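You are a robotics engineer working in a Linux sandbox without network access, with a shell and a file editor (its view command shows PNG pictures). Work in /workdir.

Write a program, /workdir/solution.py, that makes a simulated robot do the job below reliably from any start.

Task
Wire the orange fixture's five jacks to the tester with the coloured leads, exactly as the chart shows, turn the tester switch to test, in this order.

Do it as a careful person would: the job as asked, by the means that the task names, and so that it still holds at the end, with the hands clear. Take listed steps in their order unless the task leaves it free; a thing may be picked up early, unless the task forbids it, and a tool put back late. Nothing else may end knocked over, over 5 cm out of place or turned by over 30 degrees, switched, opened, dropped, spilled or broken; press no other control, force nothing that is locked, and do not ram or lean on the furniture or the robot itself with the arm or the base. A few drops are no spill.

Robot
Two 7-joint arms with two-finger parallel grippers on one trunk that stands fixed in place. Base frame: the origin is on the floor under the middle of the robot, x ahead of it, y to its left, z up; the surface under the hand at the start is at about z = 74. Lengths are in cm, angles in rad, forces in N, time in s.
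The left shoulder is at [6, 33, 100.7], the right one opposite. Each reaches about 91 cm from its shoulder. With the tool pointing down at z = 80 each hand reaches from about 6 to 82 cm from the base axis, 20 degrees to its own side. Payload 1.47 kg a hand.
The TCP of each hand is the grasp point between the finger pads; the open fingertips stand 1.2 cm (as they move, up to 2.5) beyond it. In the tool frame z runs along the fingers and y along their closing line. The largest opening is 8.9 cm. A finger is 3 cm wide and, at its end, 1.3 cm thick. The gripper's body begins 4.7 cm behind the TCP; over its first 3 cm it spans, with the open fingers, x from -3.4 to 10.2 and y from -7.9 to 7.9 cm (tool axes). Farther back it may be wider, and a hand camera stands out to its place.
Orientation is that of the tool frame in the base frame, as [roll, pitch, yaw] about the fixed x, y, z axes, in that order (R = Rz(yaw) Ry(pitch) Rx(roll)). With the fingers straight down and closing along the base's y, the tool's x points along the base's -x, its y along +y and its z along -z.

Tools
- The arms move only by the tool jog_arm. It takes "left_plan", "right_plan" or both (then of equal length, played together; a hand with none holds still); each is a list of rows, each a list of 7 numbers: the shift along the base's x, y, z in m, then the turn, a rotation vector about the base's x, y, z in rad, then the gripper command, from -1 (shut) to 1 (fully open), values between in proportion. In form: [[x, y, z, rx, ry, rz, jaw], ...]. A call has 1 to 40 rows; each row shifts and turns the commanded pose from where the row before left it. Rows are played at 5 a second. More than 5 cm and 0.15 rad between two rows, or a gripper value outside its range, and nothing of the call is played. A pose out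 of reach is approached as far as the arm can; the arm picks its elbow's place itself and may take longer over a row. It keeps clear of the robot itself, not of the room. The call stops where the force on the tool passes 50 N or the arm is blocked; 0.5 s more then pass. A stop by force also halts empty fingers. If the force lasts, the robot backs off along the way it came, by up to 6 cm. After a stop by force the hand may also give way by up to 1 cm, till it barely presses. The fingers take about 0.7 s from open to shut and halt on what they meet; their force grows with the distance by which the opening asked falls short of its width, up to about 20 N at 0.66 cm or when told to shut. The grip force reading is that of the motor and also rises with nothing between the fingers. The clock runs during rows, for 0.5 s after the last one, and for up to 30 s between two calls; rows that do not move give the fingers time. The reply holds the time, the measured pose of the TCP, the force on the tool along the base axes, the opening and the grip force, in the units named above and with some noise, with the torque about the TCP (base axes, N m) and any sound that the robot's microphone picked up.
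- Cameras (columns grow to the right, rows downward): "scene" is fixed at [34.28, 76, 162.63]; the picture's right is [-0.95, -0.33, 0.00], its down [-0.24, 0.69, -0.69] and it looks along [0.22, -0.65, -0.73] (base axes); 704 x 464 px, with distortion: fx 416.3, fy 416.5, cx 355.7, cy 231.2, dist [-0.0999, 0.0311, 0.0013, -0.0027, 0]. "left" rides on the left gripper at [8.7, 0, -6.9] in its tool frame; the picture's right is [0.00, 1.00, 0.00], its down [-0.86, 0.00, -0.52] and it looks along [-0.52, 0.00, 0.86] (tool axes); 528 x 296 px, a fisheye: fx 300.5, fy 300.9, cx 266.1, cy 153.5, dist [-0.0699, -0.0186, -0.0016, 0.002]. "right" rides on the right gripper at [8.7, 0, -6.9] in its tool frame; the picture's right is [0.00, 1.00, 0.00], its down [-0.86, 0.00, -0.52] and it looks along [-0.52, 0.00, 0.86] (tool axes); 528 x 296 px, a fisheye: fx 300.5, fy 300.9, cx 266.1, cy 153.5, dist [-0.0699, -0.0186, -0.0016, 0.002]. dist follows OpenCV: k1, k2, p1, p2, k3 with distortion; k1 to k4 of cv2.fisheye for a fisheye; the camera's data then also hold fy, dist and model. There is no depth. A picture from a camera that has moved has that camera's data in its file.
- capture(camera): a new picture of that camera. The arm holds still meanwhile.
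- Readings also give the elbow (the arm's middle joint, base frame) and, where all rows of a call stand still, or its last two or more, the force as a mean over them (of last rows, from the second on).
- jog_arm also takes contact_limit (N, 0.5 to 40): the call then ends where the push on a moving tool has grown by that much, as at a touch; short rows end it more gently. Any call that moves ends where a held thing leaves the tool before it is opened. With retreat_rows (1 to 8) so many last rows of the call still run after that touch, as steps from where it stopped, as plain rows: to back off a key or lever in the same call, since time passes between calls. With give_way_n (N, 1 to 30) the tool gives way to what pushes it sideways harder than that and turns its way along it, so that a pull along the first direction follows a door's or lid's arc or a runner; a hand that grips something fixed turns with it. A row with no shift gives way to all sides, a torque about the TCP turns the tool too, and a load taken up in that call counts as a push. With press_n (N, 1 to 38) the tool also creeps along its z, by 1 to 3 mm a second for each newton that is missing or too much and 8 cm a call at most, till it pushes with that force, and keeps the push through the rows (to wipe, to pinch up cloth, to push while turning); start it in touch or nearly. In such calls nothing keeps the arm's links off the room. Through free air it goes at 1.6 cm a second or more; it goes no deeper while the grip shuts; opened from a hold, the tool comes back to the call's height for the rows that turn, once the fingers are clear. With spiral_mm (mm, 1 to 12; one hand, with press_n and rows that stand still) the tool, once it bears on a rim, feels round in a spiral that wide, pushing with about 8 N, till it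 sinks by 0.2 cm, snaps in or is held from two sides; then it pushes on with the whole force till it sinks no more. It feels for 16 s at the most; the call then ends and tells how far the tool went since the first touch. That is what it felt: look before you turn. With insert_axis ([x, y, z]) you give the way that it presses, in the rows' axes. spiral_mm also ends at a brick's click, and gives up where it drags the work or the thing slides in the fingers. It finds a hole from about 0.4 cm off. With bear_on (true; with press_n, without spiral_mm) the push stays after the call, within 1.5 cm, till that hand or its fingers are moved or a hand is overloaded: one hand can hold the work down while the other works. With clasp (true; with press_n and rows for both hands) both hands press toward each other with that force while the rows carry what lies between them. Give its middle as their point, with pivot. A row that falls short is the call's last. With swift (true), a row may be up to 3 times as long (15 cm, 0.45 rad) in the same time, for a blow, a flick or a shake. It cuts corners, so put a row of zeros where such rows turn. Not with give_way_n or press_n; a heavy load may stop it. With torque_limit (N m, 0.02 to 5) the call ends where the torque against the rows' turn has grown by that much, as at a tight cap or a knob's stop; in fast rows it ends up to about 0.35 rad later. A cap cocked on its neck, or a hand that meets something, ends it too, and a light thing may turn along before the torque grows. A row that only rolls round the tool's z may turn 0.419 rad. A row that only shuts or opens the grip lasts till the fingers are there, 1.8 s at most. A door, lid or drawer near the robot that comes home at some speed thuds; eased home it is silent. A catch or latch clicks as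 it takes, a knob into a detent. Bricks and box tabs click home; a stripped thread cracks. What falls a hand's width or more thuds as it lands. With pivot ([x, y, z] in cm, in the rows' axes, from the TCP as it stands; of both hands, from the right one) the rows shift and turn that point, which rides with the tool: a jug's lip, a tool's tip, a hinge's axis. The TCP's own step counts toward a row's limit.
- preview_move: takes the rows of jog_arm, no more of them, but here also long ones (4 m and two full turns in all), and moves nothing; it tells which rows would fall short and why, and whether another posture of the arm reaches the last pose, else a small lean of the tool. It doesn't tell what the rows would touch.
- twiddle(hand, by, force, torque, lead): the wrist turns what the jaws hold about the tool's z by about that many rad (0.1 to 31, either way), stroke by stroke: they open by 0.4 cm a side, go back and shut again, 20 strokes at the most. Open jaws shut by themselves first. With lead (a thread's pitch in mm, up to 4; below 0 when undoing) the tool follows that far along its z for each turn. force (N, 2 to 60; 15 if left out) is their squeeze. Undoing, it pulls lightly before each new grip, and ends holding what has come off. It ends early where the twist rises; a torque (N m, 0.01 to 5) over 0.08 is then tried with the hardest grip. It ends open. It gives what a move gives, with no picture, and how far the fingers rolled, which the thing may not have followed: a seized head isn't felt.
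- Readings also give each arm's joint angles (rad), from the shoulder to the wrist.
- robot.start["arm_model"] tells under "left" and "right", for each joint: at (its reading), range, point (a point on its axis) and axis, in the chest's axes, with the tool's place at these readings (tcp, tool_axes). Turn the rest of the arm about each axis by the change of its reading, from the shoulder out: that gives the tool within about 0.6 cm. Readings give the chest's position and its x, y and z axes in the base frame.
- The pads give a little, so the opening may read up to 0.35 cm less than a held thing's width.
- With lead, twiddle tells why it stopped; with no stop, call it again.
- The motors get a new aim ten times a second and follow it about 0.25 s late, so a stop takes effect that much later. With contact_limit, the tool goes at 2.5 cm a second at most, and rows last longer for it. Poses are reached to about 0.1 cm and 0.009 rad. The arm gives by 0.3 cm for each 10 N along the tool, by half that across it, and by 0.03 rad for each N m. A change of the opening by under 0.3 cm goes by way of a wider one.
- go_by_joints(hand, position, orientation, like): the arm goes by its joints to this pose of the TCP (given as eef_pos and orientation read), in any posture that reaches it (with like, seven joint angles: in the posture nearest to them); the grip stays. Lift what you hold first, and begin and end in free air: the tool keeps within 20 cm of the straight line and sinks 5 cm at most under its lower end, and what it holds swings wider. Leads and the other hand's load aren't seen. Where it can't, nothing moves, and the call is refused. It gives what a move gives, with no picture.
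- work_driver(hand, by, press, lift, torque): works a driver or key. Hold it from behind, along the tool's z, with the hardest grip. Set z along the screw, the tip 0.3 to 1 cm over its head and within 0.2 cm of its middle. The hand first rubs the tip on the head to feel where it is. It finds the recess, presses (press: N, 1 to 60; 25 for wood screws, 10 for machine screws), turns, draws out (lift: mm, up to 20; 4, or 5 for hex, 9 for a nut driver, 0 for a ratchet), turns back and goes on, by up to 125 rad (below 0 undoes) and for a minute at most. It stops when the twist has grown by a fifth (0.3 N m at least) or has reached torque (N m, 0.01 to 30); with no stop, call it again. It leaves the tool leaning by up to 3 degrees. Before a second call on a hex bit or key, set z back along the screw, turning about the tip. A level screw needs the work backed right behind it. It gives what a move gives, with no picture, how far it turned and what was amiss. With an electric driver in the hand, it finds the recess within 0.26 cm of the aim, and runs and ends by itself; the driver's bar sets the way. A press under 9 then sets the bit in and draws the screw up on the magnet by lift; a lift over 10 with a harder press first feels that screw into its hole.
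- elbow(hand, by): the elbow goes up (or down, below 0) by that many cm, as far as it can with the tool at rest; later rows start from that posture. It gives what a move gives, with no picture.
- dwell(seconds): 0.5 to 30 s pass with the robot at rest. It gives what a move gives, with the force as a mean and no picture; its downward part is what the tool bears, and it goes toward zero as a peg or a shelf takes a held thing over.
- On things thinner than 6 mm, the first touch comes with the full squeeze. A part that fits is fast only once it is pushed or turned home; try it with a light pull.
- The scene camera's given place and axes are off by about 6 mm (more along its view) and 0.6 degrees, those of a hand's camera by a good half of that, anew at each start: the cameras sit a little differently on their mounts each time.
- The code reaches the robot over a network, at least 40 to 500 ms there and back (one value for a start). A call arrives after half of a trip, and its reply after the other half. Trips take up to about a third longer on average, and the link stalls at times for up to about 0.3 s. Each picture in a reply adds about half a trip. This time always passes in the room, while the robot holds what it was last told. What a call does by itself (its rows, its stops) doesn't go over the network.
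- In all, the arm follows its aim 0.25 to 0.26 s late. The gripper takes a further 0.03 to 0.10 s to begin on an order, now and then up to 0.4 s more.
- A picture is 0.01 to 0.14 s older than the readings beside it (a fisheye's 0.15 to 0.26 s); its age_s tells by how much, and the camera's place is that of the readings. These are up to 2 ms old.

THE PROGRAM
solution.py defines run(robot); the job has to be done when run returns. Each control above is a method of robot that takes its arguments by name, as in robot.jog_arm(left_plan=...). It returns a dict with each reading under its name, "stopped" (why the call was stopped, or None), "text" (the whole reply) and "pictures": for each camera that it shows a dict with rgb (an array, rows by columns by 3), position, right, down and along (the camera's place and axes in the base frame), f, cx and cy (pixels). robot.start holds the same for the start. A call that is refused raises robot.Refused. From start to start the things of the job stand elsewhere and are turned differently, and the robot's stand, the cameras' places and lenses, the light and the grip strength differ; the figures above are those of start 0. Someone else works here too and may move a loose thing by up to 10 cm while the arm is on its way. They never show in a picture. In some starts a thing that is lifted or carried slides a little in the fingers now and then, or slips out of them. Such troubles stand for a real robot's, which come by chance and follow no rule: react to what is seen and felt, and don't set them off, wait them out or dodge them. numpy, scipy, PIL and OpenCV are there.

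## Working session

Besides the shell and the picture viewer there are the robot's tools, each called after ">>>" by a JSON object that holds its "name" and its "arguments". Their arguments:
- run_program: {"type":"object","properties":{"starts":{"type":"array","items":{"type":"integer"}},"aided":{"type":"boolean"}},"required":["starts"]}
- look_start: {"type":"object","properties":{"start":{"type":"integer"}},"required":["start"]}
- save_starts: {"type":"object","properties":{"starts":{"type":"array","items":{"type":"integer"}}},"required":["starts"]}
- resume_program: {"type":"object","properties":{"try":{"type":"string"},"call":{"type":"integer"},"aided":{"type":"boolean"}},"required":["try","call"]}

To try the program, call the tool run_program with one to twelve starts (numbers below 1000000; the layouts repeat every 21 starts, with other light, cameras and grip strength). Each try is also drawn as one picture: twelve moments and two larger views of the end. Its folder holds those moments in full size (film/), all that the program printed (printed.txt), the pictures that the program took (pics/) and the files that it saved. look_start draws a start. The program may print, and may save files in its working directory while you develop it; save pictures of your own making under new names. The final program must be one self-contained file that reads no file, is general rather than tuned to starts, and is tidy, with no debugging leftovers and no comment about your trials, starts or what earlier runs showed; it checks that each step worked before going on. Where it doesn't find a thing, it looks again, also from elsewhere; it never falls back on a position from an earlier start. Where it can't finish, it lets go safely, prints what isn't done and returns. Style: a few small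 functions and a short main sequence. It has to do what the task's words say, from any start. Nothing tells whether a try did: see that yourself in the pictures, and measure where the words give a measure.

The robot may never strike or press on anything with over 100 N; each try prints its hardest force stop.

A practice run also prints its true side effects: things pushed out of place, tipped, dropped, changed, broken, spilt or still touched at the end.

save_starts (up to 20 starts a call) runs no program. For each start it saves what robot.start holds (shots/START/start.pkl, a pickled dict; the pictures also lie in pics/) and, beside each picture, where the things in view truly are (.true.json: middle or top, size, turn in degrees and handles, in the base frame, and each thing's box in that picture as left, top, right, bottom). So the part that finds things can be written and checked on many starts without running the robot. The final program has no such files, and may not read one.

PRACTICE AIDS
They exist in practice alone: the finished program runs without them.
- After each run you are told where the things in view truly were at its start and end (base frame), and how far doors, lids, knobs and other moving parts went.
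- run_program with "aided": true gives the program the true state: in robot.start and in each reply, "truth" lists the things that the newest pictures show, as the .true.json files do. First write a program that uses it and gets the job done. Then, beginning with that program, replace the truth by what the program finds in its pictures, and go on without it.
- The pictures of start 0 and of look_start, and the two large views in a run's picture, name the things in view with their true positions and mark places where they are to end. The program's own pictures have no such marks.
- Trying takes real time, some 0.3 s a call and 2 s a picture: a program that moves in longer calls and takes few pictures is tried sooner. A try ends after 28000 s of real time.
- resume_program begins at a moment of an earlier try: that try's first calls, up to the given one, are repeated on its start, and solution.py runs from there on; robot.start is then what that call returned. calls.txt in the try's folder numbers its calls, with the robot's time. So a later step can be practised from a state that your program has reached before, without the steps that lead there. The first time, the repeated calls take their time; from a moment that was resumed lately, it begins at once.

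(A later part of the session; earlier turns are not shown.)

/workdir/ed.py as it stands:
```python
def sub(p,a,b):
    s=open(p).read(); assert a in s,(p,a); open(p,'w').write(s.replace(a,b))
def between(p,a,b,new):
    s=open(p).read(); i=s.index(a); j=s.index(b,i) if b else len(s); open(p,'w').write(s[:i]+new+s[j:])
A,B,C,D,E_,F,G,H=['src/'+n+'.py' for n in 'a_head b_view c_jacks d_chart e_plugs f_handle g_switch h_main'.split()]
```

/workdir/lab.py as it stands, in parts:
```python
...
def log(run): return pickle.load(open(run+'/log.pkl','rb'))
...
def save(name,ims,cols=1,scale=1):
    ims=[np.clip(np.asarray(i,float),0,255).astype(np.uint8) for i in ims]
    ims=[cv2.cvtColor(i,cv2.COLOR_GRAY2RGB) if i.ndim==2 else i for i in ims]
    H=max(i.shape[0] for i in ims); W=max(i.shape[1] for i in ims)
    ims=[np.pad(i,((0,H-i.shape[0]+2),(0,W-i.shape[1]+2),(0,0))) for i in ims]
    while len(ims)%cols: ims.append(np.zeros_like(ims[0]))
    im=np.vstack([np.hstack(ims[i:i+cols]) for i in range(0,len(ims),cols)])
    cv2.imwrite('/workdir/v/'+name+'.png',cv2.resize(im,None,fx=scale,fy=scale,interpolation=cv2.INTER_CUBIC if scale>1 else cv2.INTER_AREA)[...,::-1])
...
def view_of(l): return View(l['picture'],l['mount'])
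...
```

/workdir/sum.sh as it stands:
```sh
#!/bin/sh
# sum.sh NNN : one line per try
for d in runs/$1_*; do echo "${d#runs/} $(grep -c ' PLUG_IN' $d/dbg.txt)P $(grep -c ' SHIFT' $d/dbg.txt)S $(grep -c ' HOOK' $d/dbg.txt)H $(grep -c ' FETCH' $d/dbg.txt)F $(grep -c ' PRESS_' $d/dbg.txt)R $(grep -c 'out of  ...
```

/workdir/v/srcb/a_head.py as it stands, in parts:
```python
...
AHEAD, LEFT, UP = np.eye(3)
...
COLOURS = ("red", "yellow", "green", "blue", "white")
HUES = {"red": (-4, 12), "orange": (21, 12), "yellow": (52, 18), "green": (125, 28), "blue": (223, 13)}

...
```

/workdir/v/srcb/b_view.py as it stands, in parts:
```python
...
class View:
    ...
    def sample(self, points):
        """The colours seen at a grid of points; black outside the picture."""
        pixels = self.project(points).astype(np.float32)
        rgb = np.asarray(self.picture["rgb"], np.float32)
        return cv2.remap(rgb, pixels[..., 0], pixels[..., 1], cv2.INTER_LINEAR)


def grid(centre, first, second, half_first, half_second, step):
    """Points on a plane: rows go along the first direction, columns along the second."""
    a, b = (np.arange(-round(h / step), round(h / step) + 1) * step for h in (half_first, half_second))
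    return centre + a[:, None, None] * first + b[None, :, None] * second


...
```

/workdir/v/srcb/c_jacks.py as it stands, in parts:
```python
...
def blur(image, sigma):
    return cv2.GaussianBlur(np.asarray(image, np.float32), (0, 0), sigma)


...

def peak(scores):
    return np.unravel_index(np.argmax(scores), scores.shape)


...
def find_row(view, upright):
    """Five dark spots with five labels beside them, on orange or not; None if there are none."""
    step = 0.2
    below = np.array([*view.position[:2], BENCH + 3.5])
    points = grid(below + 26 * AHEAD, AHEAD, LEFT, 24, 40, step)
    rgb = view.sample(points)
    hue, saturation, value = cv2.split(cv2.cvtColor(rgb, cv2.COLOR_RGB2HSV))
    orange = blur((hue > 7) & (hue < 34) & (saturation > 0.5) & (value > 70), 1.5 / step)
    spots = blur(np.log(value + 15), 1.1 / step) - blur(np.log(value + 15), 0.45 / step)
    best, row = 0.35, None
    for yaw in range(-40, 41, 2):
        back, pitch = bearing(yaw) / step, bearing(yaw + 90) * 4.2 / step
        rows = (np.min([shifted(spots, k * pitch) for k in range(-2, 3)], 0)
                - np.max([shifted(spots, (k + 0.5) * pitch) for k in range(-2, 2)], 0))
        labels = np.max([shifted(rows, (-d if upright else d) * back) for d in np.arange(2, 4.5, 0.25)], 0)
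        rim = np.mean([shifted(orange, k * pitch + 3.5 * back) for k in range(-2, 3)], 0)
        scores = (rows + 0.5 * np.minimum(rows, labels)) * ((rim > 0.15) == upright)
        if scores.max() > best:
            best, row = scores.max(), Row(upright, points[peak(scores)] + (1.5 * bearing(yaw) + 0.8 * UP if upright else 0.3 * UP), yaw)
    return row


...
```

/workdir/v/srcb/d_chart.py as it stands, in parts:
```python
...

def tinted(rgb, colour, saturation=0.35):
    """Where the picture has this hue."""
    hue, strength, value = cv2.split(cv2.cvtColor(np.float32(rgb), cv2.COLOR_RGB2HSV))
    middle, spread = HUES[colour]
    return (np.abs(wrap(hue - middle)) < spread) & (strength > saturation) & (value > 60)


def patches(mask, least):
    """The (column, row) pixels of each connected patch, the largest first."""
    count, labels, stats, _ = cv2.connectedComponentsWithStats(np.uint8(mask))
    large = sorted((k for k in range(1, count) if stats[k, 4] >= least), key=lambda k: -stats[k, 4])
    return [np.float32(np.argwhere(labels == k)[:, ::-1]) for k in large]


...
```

>>> {"name": "run_program", "arguments": {"starts": [94,86,92,95,99,89,100,103,104,96,98,102]}}

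```text
start 94: the program ran to its end; ended at 1482 s after 712 calls; force stops 0; side effects: none; picture: runs/026_start94/film.png
truly, at the start (base frame, cm): red test lead middle [52.6, 5.8, 74.2]; red plug middle [52.6, 31.7, 74.6], turned -177.0 degrees; red plug middle [52.6, -20.1, 74.6], turned -2.0 degrees; yellow test lead middle [45.4, 15.8, 74.2]; yellow plug middle [44.9, 41.7, 74.6], turned -178.0 degrees; yellow plug middle [45.9, -10.1, 74.6], turned -8.0 degrees; green test lead middle [59.7, 10.8, 74.2]; green plug middle [58.9, 36.7, 74.6], turned 1.0 degrees; green plug middle [60.6, -15.1, 74.6], turned -178.0 degrees; blue test lead middle [48.9, 4.7, 74.2]; blue plug middle [49.1, 30.6, 74.6], turned -1.0 degrees; blue plug middle [48.7, -21.2, 74.6], turned -1.0 degrees; white test lead middle [55.8, 6.2, 74.2]; white plug middle [56.0, 32.1, 74.6], turned -2.0 degrees; white plug middle [55.6, -19.7, 74.6], turned -1.0 degrees; tester switch middle [72.8, -7.0, 83.7], turned to 0.0 degrees (shut 0.0, open 90.0)
truly, at the end (base frame, cm): red test lead middle [61.8, 12.0, 80.0]; red plug middle [67.1, 29.4, 79.4], turned -105.0 degrees; red plug middle [66.4, -2.8, 77.8], turned -89.0 degrees; yellow test lead middle [61.0, 5.9, 79.7]; yellow plug middle [67.1, 25.2, 79.4], turned -28.0 degrees; yellow plug middle [66.4, -11.2, 77.8], turned 113.0 degrees; green test lead middle [61.1, 10.4, 78.2]; green plug middle [67.1, 21.0, 79.4], turned 83.0 degrees; green plug middle [66.4, 1.4, 77.8], turned 82.0 degrees; blue test lead middle [59.5, 0.3, 79.3]; blue plug middle [67.1, 16.8, 79.4], turned -30.0 degrees; blue plug middle [66.4, -15.4, 77.8], turned 96.0 degrees; white test lead middle [59.8, 3.1, 78.0]; white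 plug middle [67.1, 12.6, 79.4], turned -10.0 degrees; white plug middle [66.4, -7.0, 77.8], turned 95.0 degrees; tester switch middle [72.8, -7.0, 83.7], turned to 90.0 degrees (shut 0.0, open 90.0)
truly, parts that move: tester switch turns from 0 (shut) to 90 (open) degrees: 0 at the start, 0 to 90 on the way, 90 at the end
The leads are wired as the chart shows, and the switch is at TEST.

start 86: the program ran to its end; ended at 767 s after 440 calls; force stops 0; side effects: none; picture: runs/026_start86/film.png
truly, at the start (base frame, cm): red test lead middle [52.6, 5.8, 74.2]; red plug middle [52.6, 31.7, 74.6], turned -177.0 degrees; red plug middle [52.6, -20.1, 74.6], turned -2.0 degrees; yellow test lead middle [46.5, 14.9, 74.3]; yellow plug middle [45.2, 40.6, 74.6], turned 2.0 degrees; yellow plug middle [46.8, -10.8, 74.6], turned -178.0 degrees; green test lead middle [59.8, 11.7, 74.2]; green plug middle [59.3, 37.6, 74.6], turned 1.0 degrees; green plug middle [60.4, -14.2, 74.6], turned -178.0 degrees; blue test lead middle [45.9, 6.8, 74.2]; blue plug middle [47.2, 32.4, 74.6], turned 2.0 degrees; blue plug middle [44.5, -19.0, 74.6], turned -4.0 degrees; white test lead middle [56.1, 8.2, 74.2]; white plug middle [56.1, 34.1, 74.6], turned -1.0 degrees; white plug middle [56.1, -17.7, 74.6], turned 0.0 degrees; tester switch middle [72.8, -7.0, 83.7], turned to 0.0 degrees (shut 0.0, open 90.0)
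truly, at the end (base frame, cm): red test lead middle [62.0, 11.8, 79.9]; red plug middle [67.1, 29.4, 79.4], turned 125.0 degrees; red plug middle [66.4, -2.8, 77.8], turned 88.0 degrees; yellow test lead middle [60.7, 6.5, 78.7]; yellow plug middle [67.1, 25.2, 79.4], turned -11.0 degrees; yellow plug middle [66.4, -11.2, 77.8], turned -93.0 degrees; green test lead middle [61.5, 10.4, 78.3]; green plug middle [67.1, 21.0, 79.4], turned 105.0 degrees; green plug middle [66.4, 1.4, 77.8], turned 86.0 degrees; blue test lead middle [59.8, 0.3, 79.2]; blue plug middle [67.1, 16.8, 79.4], turned -28.0 degrees; blue plug middle [66.4, -15.4, 77.8], turned 101.0 degrees; white test lead middle [61.0, 4.3, 77.9]; white plug middle [67.1, 12.6, 79.4], turned -35.0 degrees; white plug middle [66.4, -7.0, 77.8], turned 99.0 degrees; tester switch middle [72.8, -7.0, 83.7], turned to 90.0 degrees (shut 0.0, open 90.0)
truly, parts that move: tester switch turns from 0 (shut) to 90 (open) degrees: 0 at the start, 0 to 90 on the way, 90 at the end
The leads are wired as the chart shows, and the switch is at TEST.

start 92: the program ran to its end; ended at 776 s after 394 calls; force stops 0; side effects: none; picture: runs/026_start92/film.png
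truly, at the start (base frame, cm): red test lead middle [53.0, 6.1, 74.2]; red plug middle [53.2, 32.0, 74.6], turned -177.0 degrees; red plug middle [52.9, -19.8, 74.6], turned -2.0 degrees; yellow test lead middle [44.9, 10.6, 74.2]; yellow plug middle [46.1, 36.5, 74.6], turned 178.0 degrees; yellow plug middle [43.7, -15.2, 74.6], turned -12.0 degrees; green test lead middle [61.8, 14.3, 74.2]; green plug middle [60.4, 40.2, 74.6], turned 3.0 degrees; green plug middle [63.2, -11.5, 74.6], turned -177.0 degrees; blue test lead middle [48.5, 12.5, 74.2]; blue plug middle [49.8, 38.4, 74.6], turned -3.0 degrees; blue plug middle [47.2, -13.3, 74.6], turned -3.0 degrees; white test lead middle [59.2, 6.8, 74.2]; white plug middle [56.3, 32.5, 74.6], turned 5.0 degrees; white plug middle [62.2, -19.0, 74.6], turned 6.0 degrees; tester switch middle [72.8, -7.0, 83.7], turned to 0.0 degrees (shut 0.0, open 90.0)
truly, at the end (base frame, cm): red test lead middle [61.1, 11.5, 80.5]; red plug middle [67.1, 29.4, 79.4], turned 176.0 degrees; red plug middle [66.4, -2.8, 77.8], turned 84.0 degrees; yellow test lead middle [61.1, 6.6, 79.7]; yellow plug middle [67.1, 25.2, 79.4], turned -28.0 degrees; yellow plug middle [66.4, -11.2, 77.8], turned 97.0 degrees; green test lead middle [61.0, 10.3, 78.5]; green plug middle [67.1, 21.0, 79.4], turned 131.0 degrees; green plug middle [66.4, 1.4, 77.8], turned -89.0 degrees; blue test lead middle [61.2, 0.0, 79.3]; blue plug middle [67.1, 16.8, 79.4], turned -27.0 degrees; blue plug middle [66.4, -15.4, 77.8], turned 107.0 degrees; white test lead middle [61.3, 5.8, 77.2]; white plug middle [67.1, 12.6, 79.4], turned 13.0 degrees; white plug middle [66.4, -7.0, 77.8], turned -135.0 degrees; tester switch middle [72.8, -7.0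, 83.7], turned to 90.0 degrees (shut 0.0, open 90.0)
truly, parts that move: tester switch turns from 0 (shut) to 90 (open) degrees: 0 at the start, 0 to 90 on the way, 90 at the end
The leads are wired as the chart shows, and the switch is at TEST.

start 95: the program ran to its end; ended at 704 s after 428 calls; force stops 0; side effects: none; picture: runs/026_start95/film.png
truly, at the start (base frame, cm): red test lead middle [60.4, 15.7, 74.2]; red plug middle [56.5, 41.2, 74.6], turned -170.0 degrees; red plug middle [64.1, -9.9, 74.6], turned -170.0 degrees; yellow test lead middle [44.7, 5.0, 74.2]; yellow plug middle [45.2, 30.9, 74.6], turned 180.0 degrees; yellow plug middle [44.2, -20.9, 74.6], turned -10.0 degrees; green test lead middle [60.5, 6.2, 74.3]; green plug middle [59.4, 32.0, 74.6], turned 2.0 degrees; green plug middle [62.3, -19.6, 74.6], turned -177.0 degrees; blue test lead middle [49.4, 10.0, 74.2]; blue plug middle [50.6, 35.9, 74.6], turned -3.0 degrees; blue plug middle [48.2, -15.9, 74.6], turned -3.0 degrees; white test lead middle [57.0, 4.8, 74.2]; white plug middle [56.1, 30.7, 74.6], turned 1.0 degrees; white plug middle [57.9, -21.1, 74.6], turned 2.0 degrees; tester switch middle [72.8, -7.0, 83.7], turned to 0.0 degrees (shut 0.0, open 90.0)
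truly, at the end (base frame, cm): red test lead middle [60.6, 13.2, 78.3]; red plug middle [67.1, 29.4, 79.4], turned -38.0 degrees; red plug middle [66.4, -2.7, 77.8], turned 99.0 degrees; yellow test lead middle [60.3, 6.2, 79.5]; yellow plug middle [67.1, 25.2, 79.4], turned -30.0 degrees; yellow plug middle [66.4, -11.2, 77.8], turned 95.0 degrees; green test lead middle [60.0, 8.8, 78.5]; green plug middle [67.1, 21.0, 79.4], turned 131.0 degrees; green plug middle [66.4, 1.4, 77.8], turned -88.0 degrees; blue test lead middle [59.4, 1.7, 77.0]; blue plug middle [67.1, 16.8, 79.4], turned -30.0 degrees; blue plug middle [66.4, -15.4, 77.8], turned 103.0 degrees; white test lead middle [60.1, 3.7, 78.2]; white plug middle [67.1, 12.6, 79.4], turned -28.0 degrees; white plug middle [66.4, -7.0, 77.8], turned 98.0 degrees; tester switch middle [72.8, -7.0, 83.7], turned to 90.0 degrees (shut 0.0, open 90.0)
truly, parts that move: tester switch turns from 0 (shut) to 90 (open) degrees: 0 at the start, 0 to 90 on the way, 90 at the end
The leads are wired as the chart shows, and the switch is at TEST.

start 99: the program ran to its end; ended at 614 s after 372 calls; force stops 0; side effects: none; picture: runs/026_start99/film.png
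truly, at the start (base frame, cm): red test lead middle [52.8, 3.5, 74.2]; red plug middle [52.3, 29.4, 74.6], turned -176.0 degrees; red plug middle [53.3, -22.3, 74.6], turned 0.0 degrees; yellow test lead middle [44.5, 3.3, 74.2]; yellow plug middle [44.1, 29.2, 74.6], turned 3.0 degrees; yellow plug middle [44.5, -22.6, 74.6], turned -180.0 degrees; green test lead middle [61.9, 10.8, 74.2]; green plug middle [60.6, 36.7, 74.6], turned 2.0 degrees; green plug middle [63.1, -15.1, 74.6], turned -177.0 degrees; blue test lead middle [46.1, 10.8, 74.2]; blue plug middle [44.6, 36.7, 74.6], turned 4.0 degrees; blue plug middle [47.6, -15.0, 74.6], turned 3.0 degrees; white test lead middle [56.1, 11.4, 74.2]; white plug middle [57.3, 37.3, 74.6], turned -4.0 degrees; white plug middle [55.0, -14.5, 74.6], turned -3.0 degrees; tester switch middle [72.8, -7.0, 83.7], turned to 0.0 degrees (shut 0.0, open 90.0)
truly, at the end (base frame, cm): red test lead middle [60.9, 11.1, 79.7]; red plug middle [67.1, 29.4, 79.4], turned 151.0 degrees; red plug middle [66.4, -2.8, 77.8], turned 86.0 degrees; yellow test lead middle [61.0, 6.6, 80.0]; yellow plug middle [67.1, 25.2, 79.5], turned -26.0 degrees; yellow plug middle [66.4, -11.2, 77.8], turned -91.0 degrees; green test lead middle [61.5, 9.3, 79.9]; green plug middle [67.1, 21.0, 79.4], turned -117.0 degrees; green plug middle [66.4, 1.4, 77.8], turned 90.0 degrees; blue test lead middle [59.6, 0.0, 78.4]; blue plug middle [67.1, 16.8, 79.4], turned -49.0 degrees; blue plug middle [66.4, -15.4, 77.8], turned 98.0 degrees; white test lead middle [61.1, 3.8, 77.9]; white plug middle [67.1, 12.6, 79.4], turned -28.0 degrees; white plug middle [66.4, -7.0, 77.8], turned -111.0 degrees; tester switch middle [72.8, -7.0,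 83.7], turned to 90.0 degrees (shut 0.0, open 90.0)
truly, parts that move: tester switch turns from 0 (shut) to 90 (open) degrees: 0 at the start, 0 to 90 on the way, 90 at the end
The leads are wired as the chart shows, and the switch is at TEST.

start 89: the program ran to its end; ended at 866 s after 415 calls; force stops 0; side effects: none; picture: runs/026_start89/film.png
truly, at the start (base frame, cm): red test lead middle [52.6, 5.8, 74.2]; red plug middle [52.6, 31.7, 74.6], turned -177.0 degrees; red plug middle [52.6, -20.1, 74.6], turned -2.0 degrees; yellow test lead middle [44.0, 12.8, 74.2]; yellow plug middle [45.3, 38.6, 74.6], turned 178.0 degrees; yellow plug middle [42.8, -13.1, 74.6], turned -12.0 degrees; green test lead middle [61.8, 13.9, 74.2]; green plug middle [60.9, 39.8, 74.6], turned 3.0 degrees; green plug middle [63.7, -11.9, 74.6], turned 4.0 degrees; blue test lead middle [47.9, 4.0, 74.2]; blue plug middle [48.1, 29.9, 74.6], turned 0.0 degrees; blue plug middle [47.8, -21.9, 74.6], turned -1.0 degrees; white test lead middle [58.3, 3.5, 74.2]; white plug middle [56.6, 29.3, 74.6], turned 3.0 degrees; white plug middle [60.0, -22.3, 74.6], turned 4.0 degrees; tester switch middle [72.8, -7.0, 83.7], turned to 0.0 degrees (shut 0.0, open 90.0)
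truly, at the end (base frame, cm): red test lead middle [59.6, 11.5, 80.5]; red plug middle [67.1, 29.4, 79.4], turned -140.0 degrees; red plug middle [66.4, -2.8, 77.8], turned 81.0 degrees; yellow test lead middle [61.0, 6.4, 80.5]; yellow plug middle [67.1, 25.2, 79.4], turned -29.0 degrees; yellow plug middle [66.4, -11.2, 77.8], turned 100.0 degrees; green test lead middle [61.3, 9.2, 79.2]; green plug middle [67.1, 21.0, 79.4], turned -73.0 degrees; green plug middle [66.4, 1.4, 77.8], turned 90.0 degrees; blue test lead middle [60.9, 0.0, 79.5]; blue plug middle [67.1, 16.8, 79.5], turned -28.0 degrees; blue plug middle [66.4, -15.4, 77.8], turned 159.0 degrees; white test lead middle [62.1, 4.5, 78.2]; white plug middle [67.1, 12.6, 79.4], turned -4.0 degrees; white plug middle [66.4, -7.0, 77.8], turned 95.0 degrees; tester switch middle [72.8, -7.0, 83.7], turned to 90.0 degrees (shut 0.0, open 90.0)
truly, parts that move: tester switch turns from 0 (shut) to 90 (open) degrees: 0 at the start, 0 to 90 on the way, 90 at the end
The leads are wired as the chart shows, and the switch is at TEST.

start 100: the program ran to its end; ended at 784 s after 445 calls; force stops 0; side effects: none; picture: runs/026_start100/film.png
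truly, at the start (base frame, cm): red test lead middle [57.8, 17.5, 74.3]; red plug middle [51.8, 42.7, 74.6], turned -167.0 degrees; red plug middle [64.5, -7.5, 74.7], turned 6.0 degrees; yellow test lead middle [43.9, 4.3, 74.2]; yellow plug middle [43.7, 30.2, 74.6], turned -179.0 degrees; yellow plug middle [44.2, -21.6, 74.6], turned -9.0 degrees; green test lead middle [61.7, 6.0, 74.2]; green plug middle [60.4, 31.9, 74.6], turned 1.0 degrees; green plug middle [62.4, -19.9, 74.6], turned -178.0 degrees; blue test lead middle [49.7, 2.8, 74.2]; blue plug middle [48.0, 28.6, 74.6], turned 3.0 degrees; blue plug middle [51.3, -23.1, 74.6], turned 3.0 degrees; white test lead middle [56.0, 5.1, 74.3]; white plug middle [56.2, 30.9, 74.6], turned 1.0 degrees; white plug middle [55.8, -20.8, 74.6], turned 180.0 degrees; tester switch middle [72.8, -7.0, 83.7], turned to 0.0 degrees (shut 0.0, open 90.0)
truly, at the end (base frame, cm): red test lead middle [62.0, 13.3, 79.2]; red plug middle [67.1, 29.4, 79.4], turned -159.0 degrees; red plug middle [66.4, -2.8, 77.8], turned 89.0 degrees; yellow test lead middle [61.7, 6.5, 81.2]; yellow plug middle [67.1, 25.2, 79.4], turned -41.0 degrees; yellow plug middle [66.4, -11.2, 77.8], turned 96.0 degrees; green test lead middle [62.6, 8.2, 79.8]; green plug middle [67.1, 21.0, 79.4], turned -88.0 degrees; green plug middle [66.4, 1.4, 77.8], turned -95.0 degrees; blue test lead middle [61.4, -0.2, 79.7]; blue plug middle [67.1, 16.8, 79.4], turned -27.0 degrees; blue plug middle [66.4, -15.4, 77.8], turned -97.0 degrees; white test lead middle [61.2, 3.1, 79.1]; white plug middle [67.1, 12.6, 79.4], turned -5.0 degrees; white plug middle [66.4, -7.0, 77.8], turned -91.0 degrees; tester switch middle [72.8, -7.0, 83.7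], turned to 90.0 degrees (shut 0.0, open 90.0)
truly, parts that move: tester switch turns from 0 (shut) to 90 (open) degrees: 0 at the start, 0 to 90 on the way, 90 at the end
Trying again, as the fingers did not get down beside the white plug.
The leads are wired as the chart shows, and the switch is at TEST.

start 103: the program ran to its end; ended at 1121 s after 662 calls; force stops 0; side effects: none; picture: runs/026_start103/film.png
truly, at the start (base frame, cm): red test lead middle [60.6, 15.4, 74.2]; red plug middle [56.7, 40.7, 74.6], turned -171.0 degrees; red plug middle [64.9, -10.0, 74.6], turned -169.0 degrees; yellow test lead middle [42.6, 5.9, 74.2]; yellow plug middle [42.8, 31.8, 74.6], turned -180.0 degrees; yellow plug middle [42.4, -20.0, 74.6], turned -10.0 degrees; green test lead middle [60.8, 7.3, 74.3]; green plug middle [60.7, 33.2, 74.6], turned 0.0 degrees; green plug middle [60.2, -18.5, 74.6], turned 180.0 degrees; blue test lead middle [49.2, 8.5, 74.2]; blue plug middle [48.7, 34.4, 74.6], turned 1.0 degrees; blue plug middle [49.7, -17.4, 74.6], turned 0.0 degrees; white test lead middle [59.2, 2.6, 74.3]; white plug middle [54.6, 28.0, 74.6], turned 11.0 degrees; white plug middle [64.2, -22.7, 74.6], turned -170.0 degrees; tester switch middle [72.8, -7.0, 83.7], turned to 0.0 degrees (shut 0.0, open 90.0)
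truly, at the end (base frame, cm): red test lead middle [63.2, 13.6, 79.2]; red plug middle [67.1, 29.4, 79.4], turned 7.0 degrees; red plug middle [66.4, -2.8, 77.8], turned -91.0 degrees; yellow test lead middle [60.0, 6.5, 79.2]; yellow plug middle [67.1, 25.2, 79.4], turned -37.0 degrees; yellow plug middle [66.4, -11.2, 77.8], turned 93.0 degrees; green test lead middle [62.6, 8.1, 79.5]; green plug middle [67.1, 21.0, 79.4], turned 84.0 degrees; green plug middle [66.4, 1.4, 77.8], turned -89.0 degrees; blue test lead middle [60.3, 0.3, 77.4]; blue plug middle [67.1, 16.8, 79.4], turned -37.0 degrees; blue plug middle [66.4, -15.4, 77.8], turned 102.0 degrees; white test lead middle [63.1, 1.8, 77.3]; white plug middle [67.1, 12.6, 79.4], turned 64.0 degrees; white plug middle [66.4, -7.0, 77.8], turned -90.0 degrees; tester switch middle [72.8, -7.0, 83.7], turned to 90.0 degrees (shut 0.0, open 90.0)
truly, parts that move: tester switch turns from 0 (shut) to 90 (open) degrees: 0 at the start, 0 to 90 on the way, 90 at the end
The leads are wired as the chart shows, and the switch is at TEST.

start 104: the program ran to its end; ended at 686 s after 396 calls; force stops 0; side effects: none; picture: runs/026_start104/film.png
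truly, at the start (base frame, cm): red test lead middle [50.9, 8.9, 74.3]; red plug middle [51.6, 34.5, 74.6], turned 2.0 degrees; red plug middle [51.7, -16.8, 74.6], turned 178.0 degrees; yellow test lead middle [44.9, 11.4, 74.2]; yellow plug middle [44.2, 37.3, 74.6], turned -178.0 degrees; yellow plug middle [45.7, -14.5, 74.6], turned -10.0 degrees; green test lead middle [60.5, 2.8, 74.2]; green plug middle [60.4, 28.7, 74.6], turned 0.0 degrees; green plug middle [60.6, -23.1, 74.6], turned -179.0 degrees; blue test lead middle [54.0, 16.3, 74.4]; blue plug middle [55.6, 41.4, 74.6], turned 12.0 degrees; blue plug middle [50.7, -8.6, 74.6], turned -172.0 degrees; white test lead middle [50.3, 8.4, 74.6]; white plug middle [46.1, 33.6, 74.6], turned 14.0 degrees; white plug middle [55.4, -16.6, 74.6], turned -168.0 degrees; tester switch middle [72.8, -7.0, 83.7], turned to 0.0 degrees (shut 0.0, open 90.0)
truly, at the end (base frame, cm): red test lead middle [60.4, 11.8, 79.2]; red plug middle [67.1, 29.4, 79.4], turned -148.0 degrees; red plug middle [66.4, -2.8, 77.8], turned -90.0 degrees; yellow test lead middle [60.9, 6.5, 80.5]; yellow plug middle [67.1, 25.2, 79.4], turned -36.0 degrees; yellow plug middle [66.4, -11.2, 77.8], turned 100.0 degrees; green test lead middle [62.9, 6.0, 78.0]; green plug middle [67.1, 21.0, 79.4], turned -95.0 degrees; green plug middle [66.4, 1.4, 77.8], turned 90.0 degrees; blue test lead middle [59.8, 2.3, 77.5]; blue plug middle [67.1, 16.8, 79.4], turned -28.0 degrees; blue plug middle [66.4, -15.4, 77.8], turned 92.0 degrees; white test lead middle [59.1, 6.9, 78.2]; white plug middle [67.1, 12.6, 79.4], turned 152.0 degrees; white plug middle [66.4, -7.0, 77.8], turned -89.0 degrees; tester switch middle [72.8, -7.0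, 83.7], turned to 90.0 degrees (shut 0.0, open 90.0)
truly, parts that move: tester switch turns from 0 (shut) to 90 (open) degrees: 0 at the start, 0 to 90 on the way, 90 at the end
The leads are wired as the chart shows, and the switch is at TEST.

start 96: the program ran to its end; ended at 1388 s after 658 calls; force stops 0; side effects: none; picture: runs/026_start96/film.png
truly, at the start (base frame, cm): red test lead middle [52.6, 10.2, 74.2]; red plug middle [52.6, 36.1, 74.6], turned -177.0 degrees; red plug middle [52.6, -15.7, 74.6], turned -2.0 degrees; yellow test lead middle [43.7, 11.5, 74.2]; yellow plug middle [43.0, 37.4, 74.6], turned -178.0 degrees; yellow plug middle [44.5, -14.4, 74.6], turned -8.0 degrees; green test lead middle [62.0, 12.3, 74.2]; green plug middle [62.6, 38.3, 74.6], turned 0.0 degrees; green plug middle [60.8, -13.5, 74.6], turned 175.0 degrees; blue test lead middle [47.9, 10.9, 74.2]; blue plug middle [46.1, 36.7, 74.6], turned 4.0 degrees; blue plug middle [49.6, -15.0, 74.6], turned 3.0 degrees; white test lead middle [61.7, 14.0, 74.3]; white plug middle [57.1, 39.5, 74.6], turned 10.0 degrees; white plug middle [66.6, -11.5, 74.6], turned -170.0 degrees; tester switch middle [72.8, -7.0, 83.7], turned to 0.0 degrees (shut 0.0, open 90.0)
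truly, at the end (base frame, cm): red test lead middle [59.8, 12.1, 79.2]; red plug middle [67.1, 29.4, 79.4], turned -50.0 degrees; red plug middle [66.4, -2.8, 77.8], turned 90.0 degrees; yellow test lead middle [60.4, 6.4, 78.7]; yellow plug middle [67.1, 25.2, 79.4], turned -60.0 degrees; yellow plug middle [66.4, -11.2, 77.8], turned 91.0 degrees; green test lead middle [62.1, 9.6, 79.5]; green plug middle [67.1, 21.0, 79.4], turned 26.0 degrees; green plug middle [66.4, 1.4, 77.8], turned -89.0 degrees; blue test lead middle [59.5, 0.9, 77.7]; blue plug middle [67.1, 16.8, 79.4], turned -27.0 degrees; blue plug middle [66.4, -15.4, 77.8], turned 108.0 degrees; white test lead middle [61.4, 5.4, 77.3]; white plug middle [67.1, 12.6, 79.4], turned -6.0 degrees; white plug middle [66.4, -7.0, 77.8], turned -91.0 degrees; tester switch middle [72.8, -7.0, 83.7], turned to 90.0 degrees (shut 0.0, open 90.0)
truly, parts that move: tester switch turns from 0 (shut) to 90 (open) degrees: 0 at the start, 0 to 90 on the way, 90 at the end
Trying again, as the white plug did not come between the fingers.
The leads are wired as the chart shows, and the switch is at TEST.

start 98: the program ran to its end; ended at 27 s after 18 calls; force stops 0; side effects: none; picture: runs/026_start98/film.png
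truly, at the start (base frame, cm): red test lead middle [60.8, 16.7, 74.2]; red plug middle [56.3, 42.1, 74.6], turned -167.0 degrees; red plug middle [65.8, -8.7, 74.6], turned -167.0 degrees; yellow test lead middle [49.8, 19.3, 74.2]; yellow plug middle [49.0, 45.0, 74.6], turned -179.0 degrees; yellow plug middle [48.2, -6.2, 74.6], turned -14.0 degrees; green test lead middle [62.7, 6.4, 74.3]; green plug middle [60.4, 32.2, 74.6], turned -170.0 degrees; green plug middle [65.3, -19.3, 74.6], turned 5.0 degrees; blue test lead middle [47.5, 4.3, 74.3]; blue plug middle [52.2, 29.1, 74.6], turned -34.0 degrees; blue plug middle [46.8, -21.4, 74.6], turned 177.0 degrees; white test lead middle [52.4, 3.5, 74.2]; white plug middle [54.5, 29.3, 74.6], turned -5.0 degrees; white plug middle [50.1, -22.3, 74.6], turned -42.0 degrees; tester switch middle [72.8, -7.0, 83.7], turned to 0.0 degrees (shut 0.0, open 90.0)
truly, at the end (base frame, cm): red test lead middle [60.8, 16.7, 74.2]; red plug middle [56.3, 42.1, 74.6], turned -167.0 degrees; red plug middle [65.8, -8.7, 74.6], turned -167.0 degrees; yellow test lead middle [49.8, 19.3, 74.2]; yellow plug middle [49.0, 45.0, 74.6], turned -179.0 degrees; yellow plug middle [48.2, -6.2, 74.6], turned -14.0 degrees; green test lead middle [62.7, 6.4, 74.3]; green plug middle [60.4, 32.2, 74.6], turned -170.0 degrees; green plug middle [65.3, -19.3, 74.6], turned 5.0 degrees; blue test lead middle [47.5, 4.3, 74.3]; blue plug middle [52.2, 29.1, 74.6], turned -34.0 degrees; blue plug middle [46.8, -21.4, 74.6], turned 177.0 degrees; white test lead middle [52.4, 3.5, 74.2]; white plug middle [54.5, 29.3, 74.6], turned -5.0 degrees; white plug middle [50.1, -22.3, 74.6], turned -42.0 degrees; tester switch middle [72.8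, -7.0, 83.7], turned to 0.0 degrees (shut 0.0, open 90.0)
truly, parts that move: tester switch turns from 0 (shut) to 90 (open) degrees: 0 at the start, 0 to 0 on the way, 0 at the end
Not done: the wiring and the switch, as the fixture is not to be seen.

start 102: the program ran to its end; ended at 906 s after 525 calls; force stops 0; side effects: none; picture: runs/026_start102/film.png
truly, at the start (base frame, cm): red test lead middle [57.2, 13.4, 74.3]; red plug middle [60.6, 39.0, 74.6], turned 171.0 degrees; red plug middle [52.0, -11.8, 74.6], turned -9.0 degrees; yellow test lead middle [49.4, 16.0, 74.3]; yellow plug middle [51.5, 41.7, 74.6], turned -4.0 degrees; yellow plug middle [44.1, -9.1, 74.6], turned 170.0 degrees; green test lead middle [60.3, 6.9, 74.7]; green plug middle [63.4, 32.3, 77.3], turned 2.0 degrees; green plug middle [59.5, -18.9, 74.6], turned 180.0 degrees; blue test lead middle [47.3, 12.8, 74.2]; blue plug middle [47.4, 38.3, 74.6], turned -3.0 degrees; blue plug middle [47.2, -12.7, 74.6], turned -180.0 degrees; white test lead middle [55.5, 7.1, 74.2]; white plug middle [54.2, 32.8, 74.6], turned 1.0 degrees; white plug middle [56.7, -18.6, 74.6], turned 1.0 degrees; tester switch middle [72.8, -7.0, 83.7], turned to 0.0 degrees (shut 0.0, open 90.0)
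truly, at the end (base frame, cm): red test lead middle [60.8, 12.9, 78.8]; red plug middle [67.1, 29.4, 79.4], turned -40.0 degrees; red plug middle [66.4, -2.8, 77.8], turned 89.0 degrees; yellow test lead middle [61.2, 6.7, 79.8]; yellow plug middle [67.1, 25.2, 79.4], turned -28.0 degrees; yellow plug middle [66.4, -11.2, 77.8], turned -92.0 degrees; green test lead middle [60.6, 8.5, 78.3]; green plug middle [67.1, 21.0, 79.4], turned 41.0 degrees; green plug middle [66.4, 1.4, 77.8], turned -92.0 degrees; blue test lead middle [60.0, 0.1, 79.2]; blue plug middle [67.1, 16.8, 79.4], turned -30.0 degrees; blue plug middle [66.4, -15.4, 77.8], turned 98.0 degrees; white test lead middle [58.9, 3.5, 77.6]; white plug middle [67.1, 12.6, 79.4], turned -29.0 degrees; white plug middle [66.4, -7.0, 77.8], turned 91.0 degrees; tester switch middle [72.8, -7.0, 83.7], turned to 90.0 degrees (shut 0.0, open 90.0)
truly, parts that move: tester switch turns from 0 (shut) to 90 (open) degrees: 0 at the start, 0 to 90 on the way, 90 at the end
The leads are wired as the chart shows, and the switch is at TEST.
```

```bash
cd /workdir && ./sum.sh 026; python3 - <<'E'
from lab import *
L=log('runs/026_start98'); P=[l for l in L if l['tag']=='sight_row']
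save('a',[l['picture']['rgb'][::-1,::-1] for l in P[:4]],2,1.0)
for l in P[1:]:
    v=view_of(l); rgb=v.sample(grid(np.array([71,21,77.]),AHEAD,LEFT,0.6,10,0.2)); h=cv2.cvtColor(rgb,cv2.COLOR_RGB2HSV).reshape(-1,3)
    print(np.percentile(h,[10,50,90],axis=0).T.round(2).tolist(), np.median(rgb.reshape(-1,3),0))
E
```

```text
026_start100 10P 3S 5H 0F 0R 0reach 
026_start102 10P 2S 9H 0F 0R 0reach 
026_start103 10P 5S 15H 0F 0R 0reach 
026_start104 10P 2S 2H 0F 0R 3reach 
026_start86 10P 4S 1H 0F 0R 0reach 
026_start89 10P 3S 2H 0F 0R 0reach 
026_start92 10P 2S 2H 0F 0R 0reach 
026_start94 10P 6S 15H 0F 0R 0reach 
026_start95 10P 2S 4H 0F 0R 0reach 
026_start96 10P 11S 10H 0F 0R 0reach 
026_start98 0P 0S 0H 0F 0R 0reach 
026_start99 10P 2S 1H 0F 0R 0reach 
[[13.43, 15.93, 19.17], [0.33, 0.47, 0.53], [190.59, 248.97, 254.69]] [248.97 156.56 125.12]
[[9.97, 15.57, 19.25], [0.33, 0.48, 0.53], [185.01, 252.81, 255.0]] [252.81 157.32 124.59]
[[16.52, 18.75, 22.66], [0.36, 0.45, 0.5], [213.36, 254.18, 255.0]] [254.18 172.03 137.07]
[[12.5, 15.53, 17.96], [0.41, 0.47, 0.52], [205.88, 252.43, 255.0]] [252.43 157.69 125.44]
```

View /workdir/v/a.png

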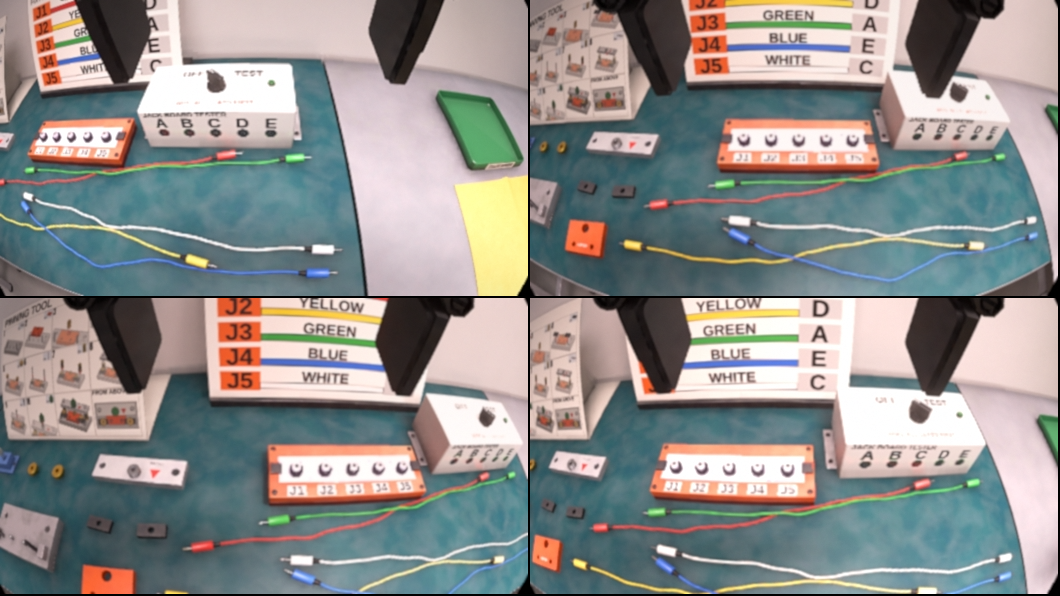

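```bash
cd /workdir && ls shots | wc -l && python3 - <<'E'
from ed import *
sub(C,"""    hue, saturation, value = cv2.split(cv2.cvtColor(rgb, cv2.COLOR_RGB2HSV))
    orange = blur((hue > 7) & (hue < 34) & (saturation > 0.5) & (value > 70), 1.5 / step)
    spots = blur(np.log(value + 15), 1.1 / step) - blur(np.log(value + 15), 0.45 / step)
""","""    orange, shades = blur(tinted(rgb, "orange", 0.3), 1.5 / step), np.log(rgb.max(-1) + 15)
    spots = blur(shades, 1.1 / step) - blur(shades, 0.45 / step)
""")
s=open(D).read(); i=s.index('def tinted'); j=s.index('def patches'); t=s[i:j]; open(D,'w').write(s[:i]+s[j:])
sub(C,'def peak(scores):',t+'def peak(scores):')
sub(A,'"orange": (21, 12)','"orange": (21, 14)')
E
cat > pack.py <<'E'
"""Keeps one sample picture set per logged run for the stress test."""
from lab import *
out={}
for run in sorted(glob.glob('runs/02[126]*')):
    L=log(run); rows=[(l['upright'],l['middle'],l['yaw'],l['pitch']) for l in L if l['tag']=='row']
    if len(rows)<2: continue
    d=dict(rows=rows)
    for h in('left','right'):
        P=[l for l in L if l.get('hand')==h]; g=lambda t:[l for l in P if l['tag']==t]
        d[h]=dict(sight=g('sight_row')[-1],chart=g('look_at_chart')[-1:],measure=g('measure_row')[:5],far=g('find_plugs')[0],close=g('next_step')[:1],check=g('check_jacks')[-1],empty=g('check_jacks')[0],switch=g('look_at_switch')[:1],nm=len(g('measure_row')),ns=len(g('sight_row')),nc=len(g('look_at_chart')))
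    out[run[5:]]=d
    o=[]
    for h in('left','right'):
        v=view_of(d[h]['far']); o+=[np.median(v.sample(grid(np.array([*v.position[:2],74.]),AHEAD,LEFT,5,10,0.3)).reshape(-1,3),0).astype(int).tolist(),d[h]['nm'],d[h]['ns']]
    print(run[-3:],*o,d['left']['nc'],end=' | ')
pickle.dump(out,open('v/pack.pkl','wb'))
E
timeout 400 python3 pack.py
```

```text
28
t46 [105, 118, 131] 5 1 [96, 113, 122] 5 1 1 | t54 [88, 99, 107] 5 1 [80, 94, 102] 5 1 1 | t55 [98, 108, 117] 5 1 [87, 104, 109] 5 1 1 | t56 [105, 113, 117] 5 1 [117, 137, 147] 5 1 1 | t59 [80, 92, 104] 5 1 [95, 105, 118] 5 1 1 | t60 [98, 114, 119] 5 1 [95, 109, 118] 5 1 1 | t63 [92, 105, 110] 5 1 [92, 100, 101] 5 1 1 | t64 [87, 109, 120] 5 1 [95, 116, 130] 5 1 1 | t65 [89, 109, 125] 5 1 [98, 114, 129] 5 1 1 | t66 [83, 93, 96] 5 1 [93, 109, 120] 5 1 1 | t68 [95, 98, 94] 5 1 [104, 113, 112] 5 1 1 | t69 [94, 107, 114] 5 1 [96, 111, 120] 5 1 1 | t70 [72, 81, 87] 5 1 [94, 108, 122] 5 1 1 | t71 [100, 122, 141] 5 1 [84, 112, 129] 5 1 1 | t72 [90, 108, 117] 5 1 [88, 100, 107] 5 1 1 | t73 [94, 108, 119] 5 1 [93, 111, 128] 5 1 1 | t74 [121, 132, 136] 5 1 [87, 102, 111] 5 1 1 | t78 [110, 120, 119] 5 1 [103, 115, 117] 5 1 1 | 100 [94, 105, 105] 5 1 [101, 114, 117] 5 1 1 | 102 [86, 97, 102] 5 1 [88, 112, 128] 5 1 1 | 103 [100, 108, 113] 5 1 [81, 96, 104] 5 1 1 | 104 [83, 97, 107] 5 1 [81, 94, 102] 5 1 1 | t86 [75, 102, 117] 5 1 [96, 108, 114] 5 1 1 | t89 [93, 122, 132] 5 1 [96, 108, 112] 5 1 1 | t92 [78, 87, 91] 5 1 [93, 105, 111] 5 1 1 | t94 [77, 89, 96] 5 1 [92, 105, 117] 5 1 1 | t95 [88, 102, 116] 5 1 [99, 114, 129] 5 1 1 | t96 [78, 85, 94] 5 1 [105, 122, 139] 5 1 1 | t99 [100, 117, 128] 5 1 [91, 102, 109] 5 1 1 | 
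```

```bash
cd /workdir && wc -l src/*.py
```

```text
   50 src/a_head.py
  125 src/b_view.py
   99 src/c_jacks.py
   67 src/d_chart.py
  132 src/e_plugs.py
  233 src/f_handle.py
   51 src/g_switch.py
  171 src/h_main.py
  928 total
```

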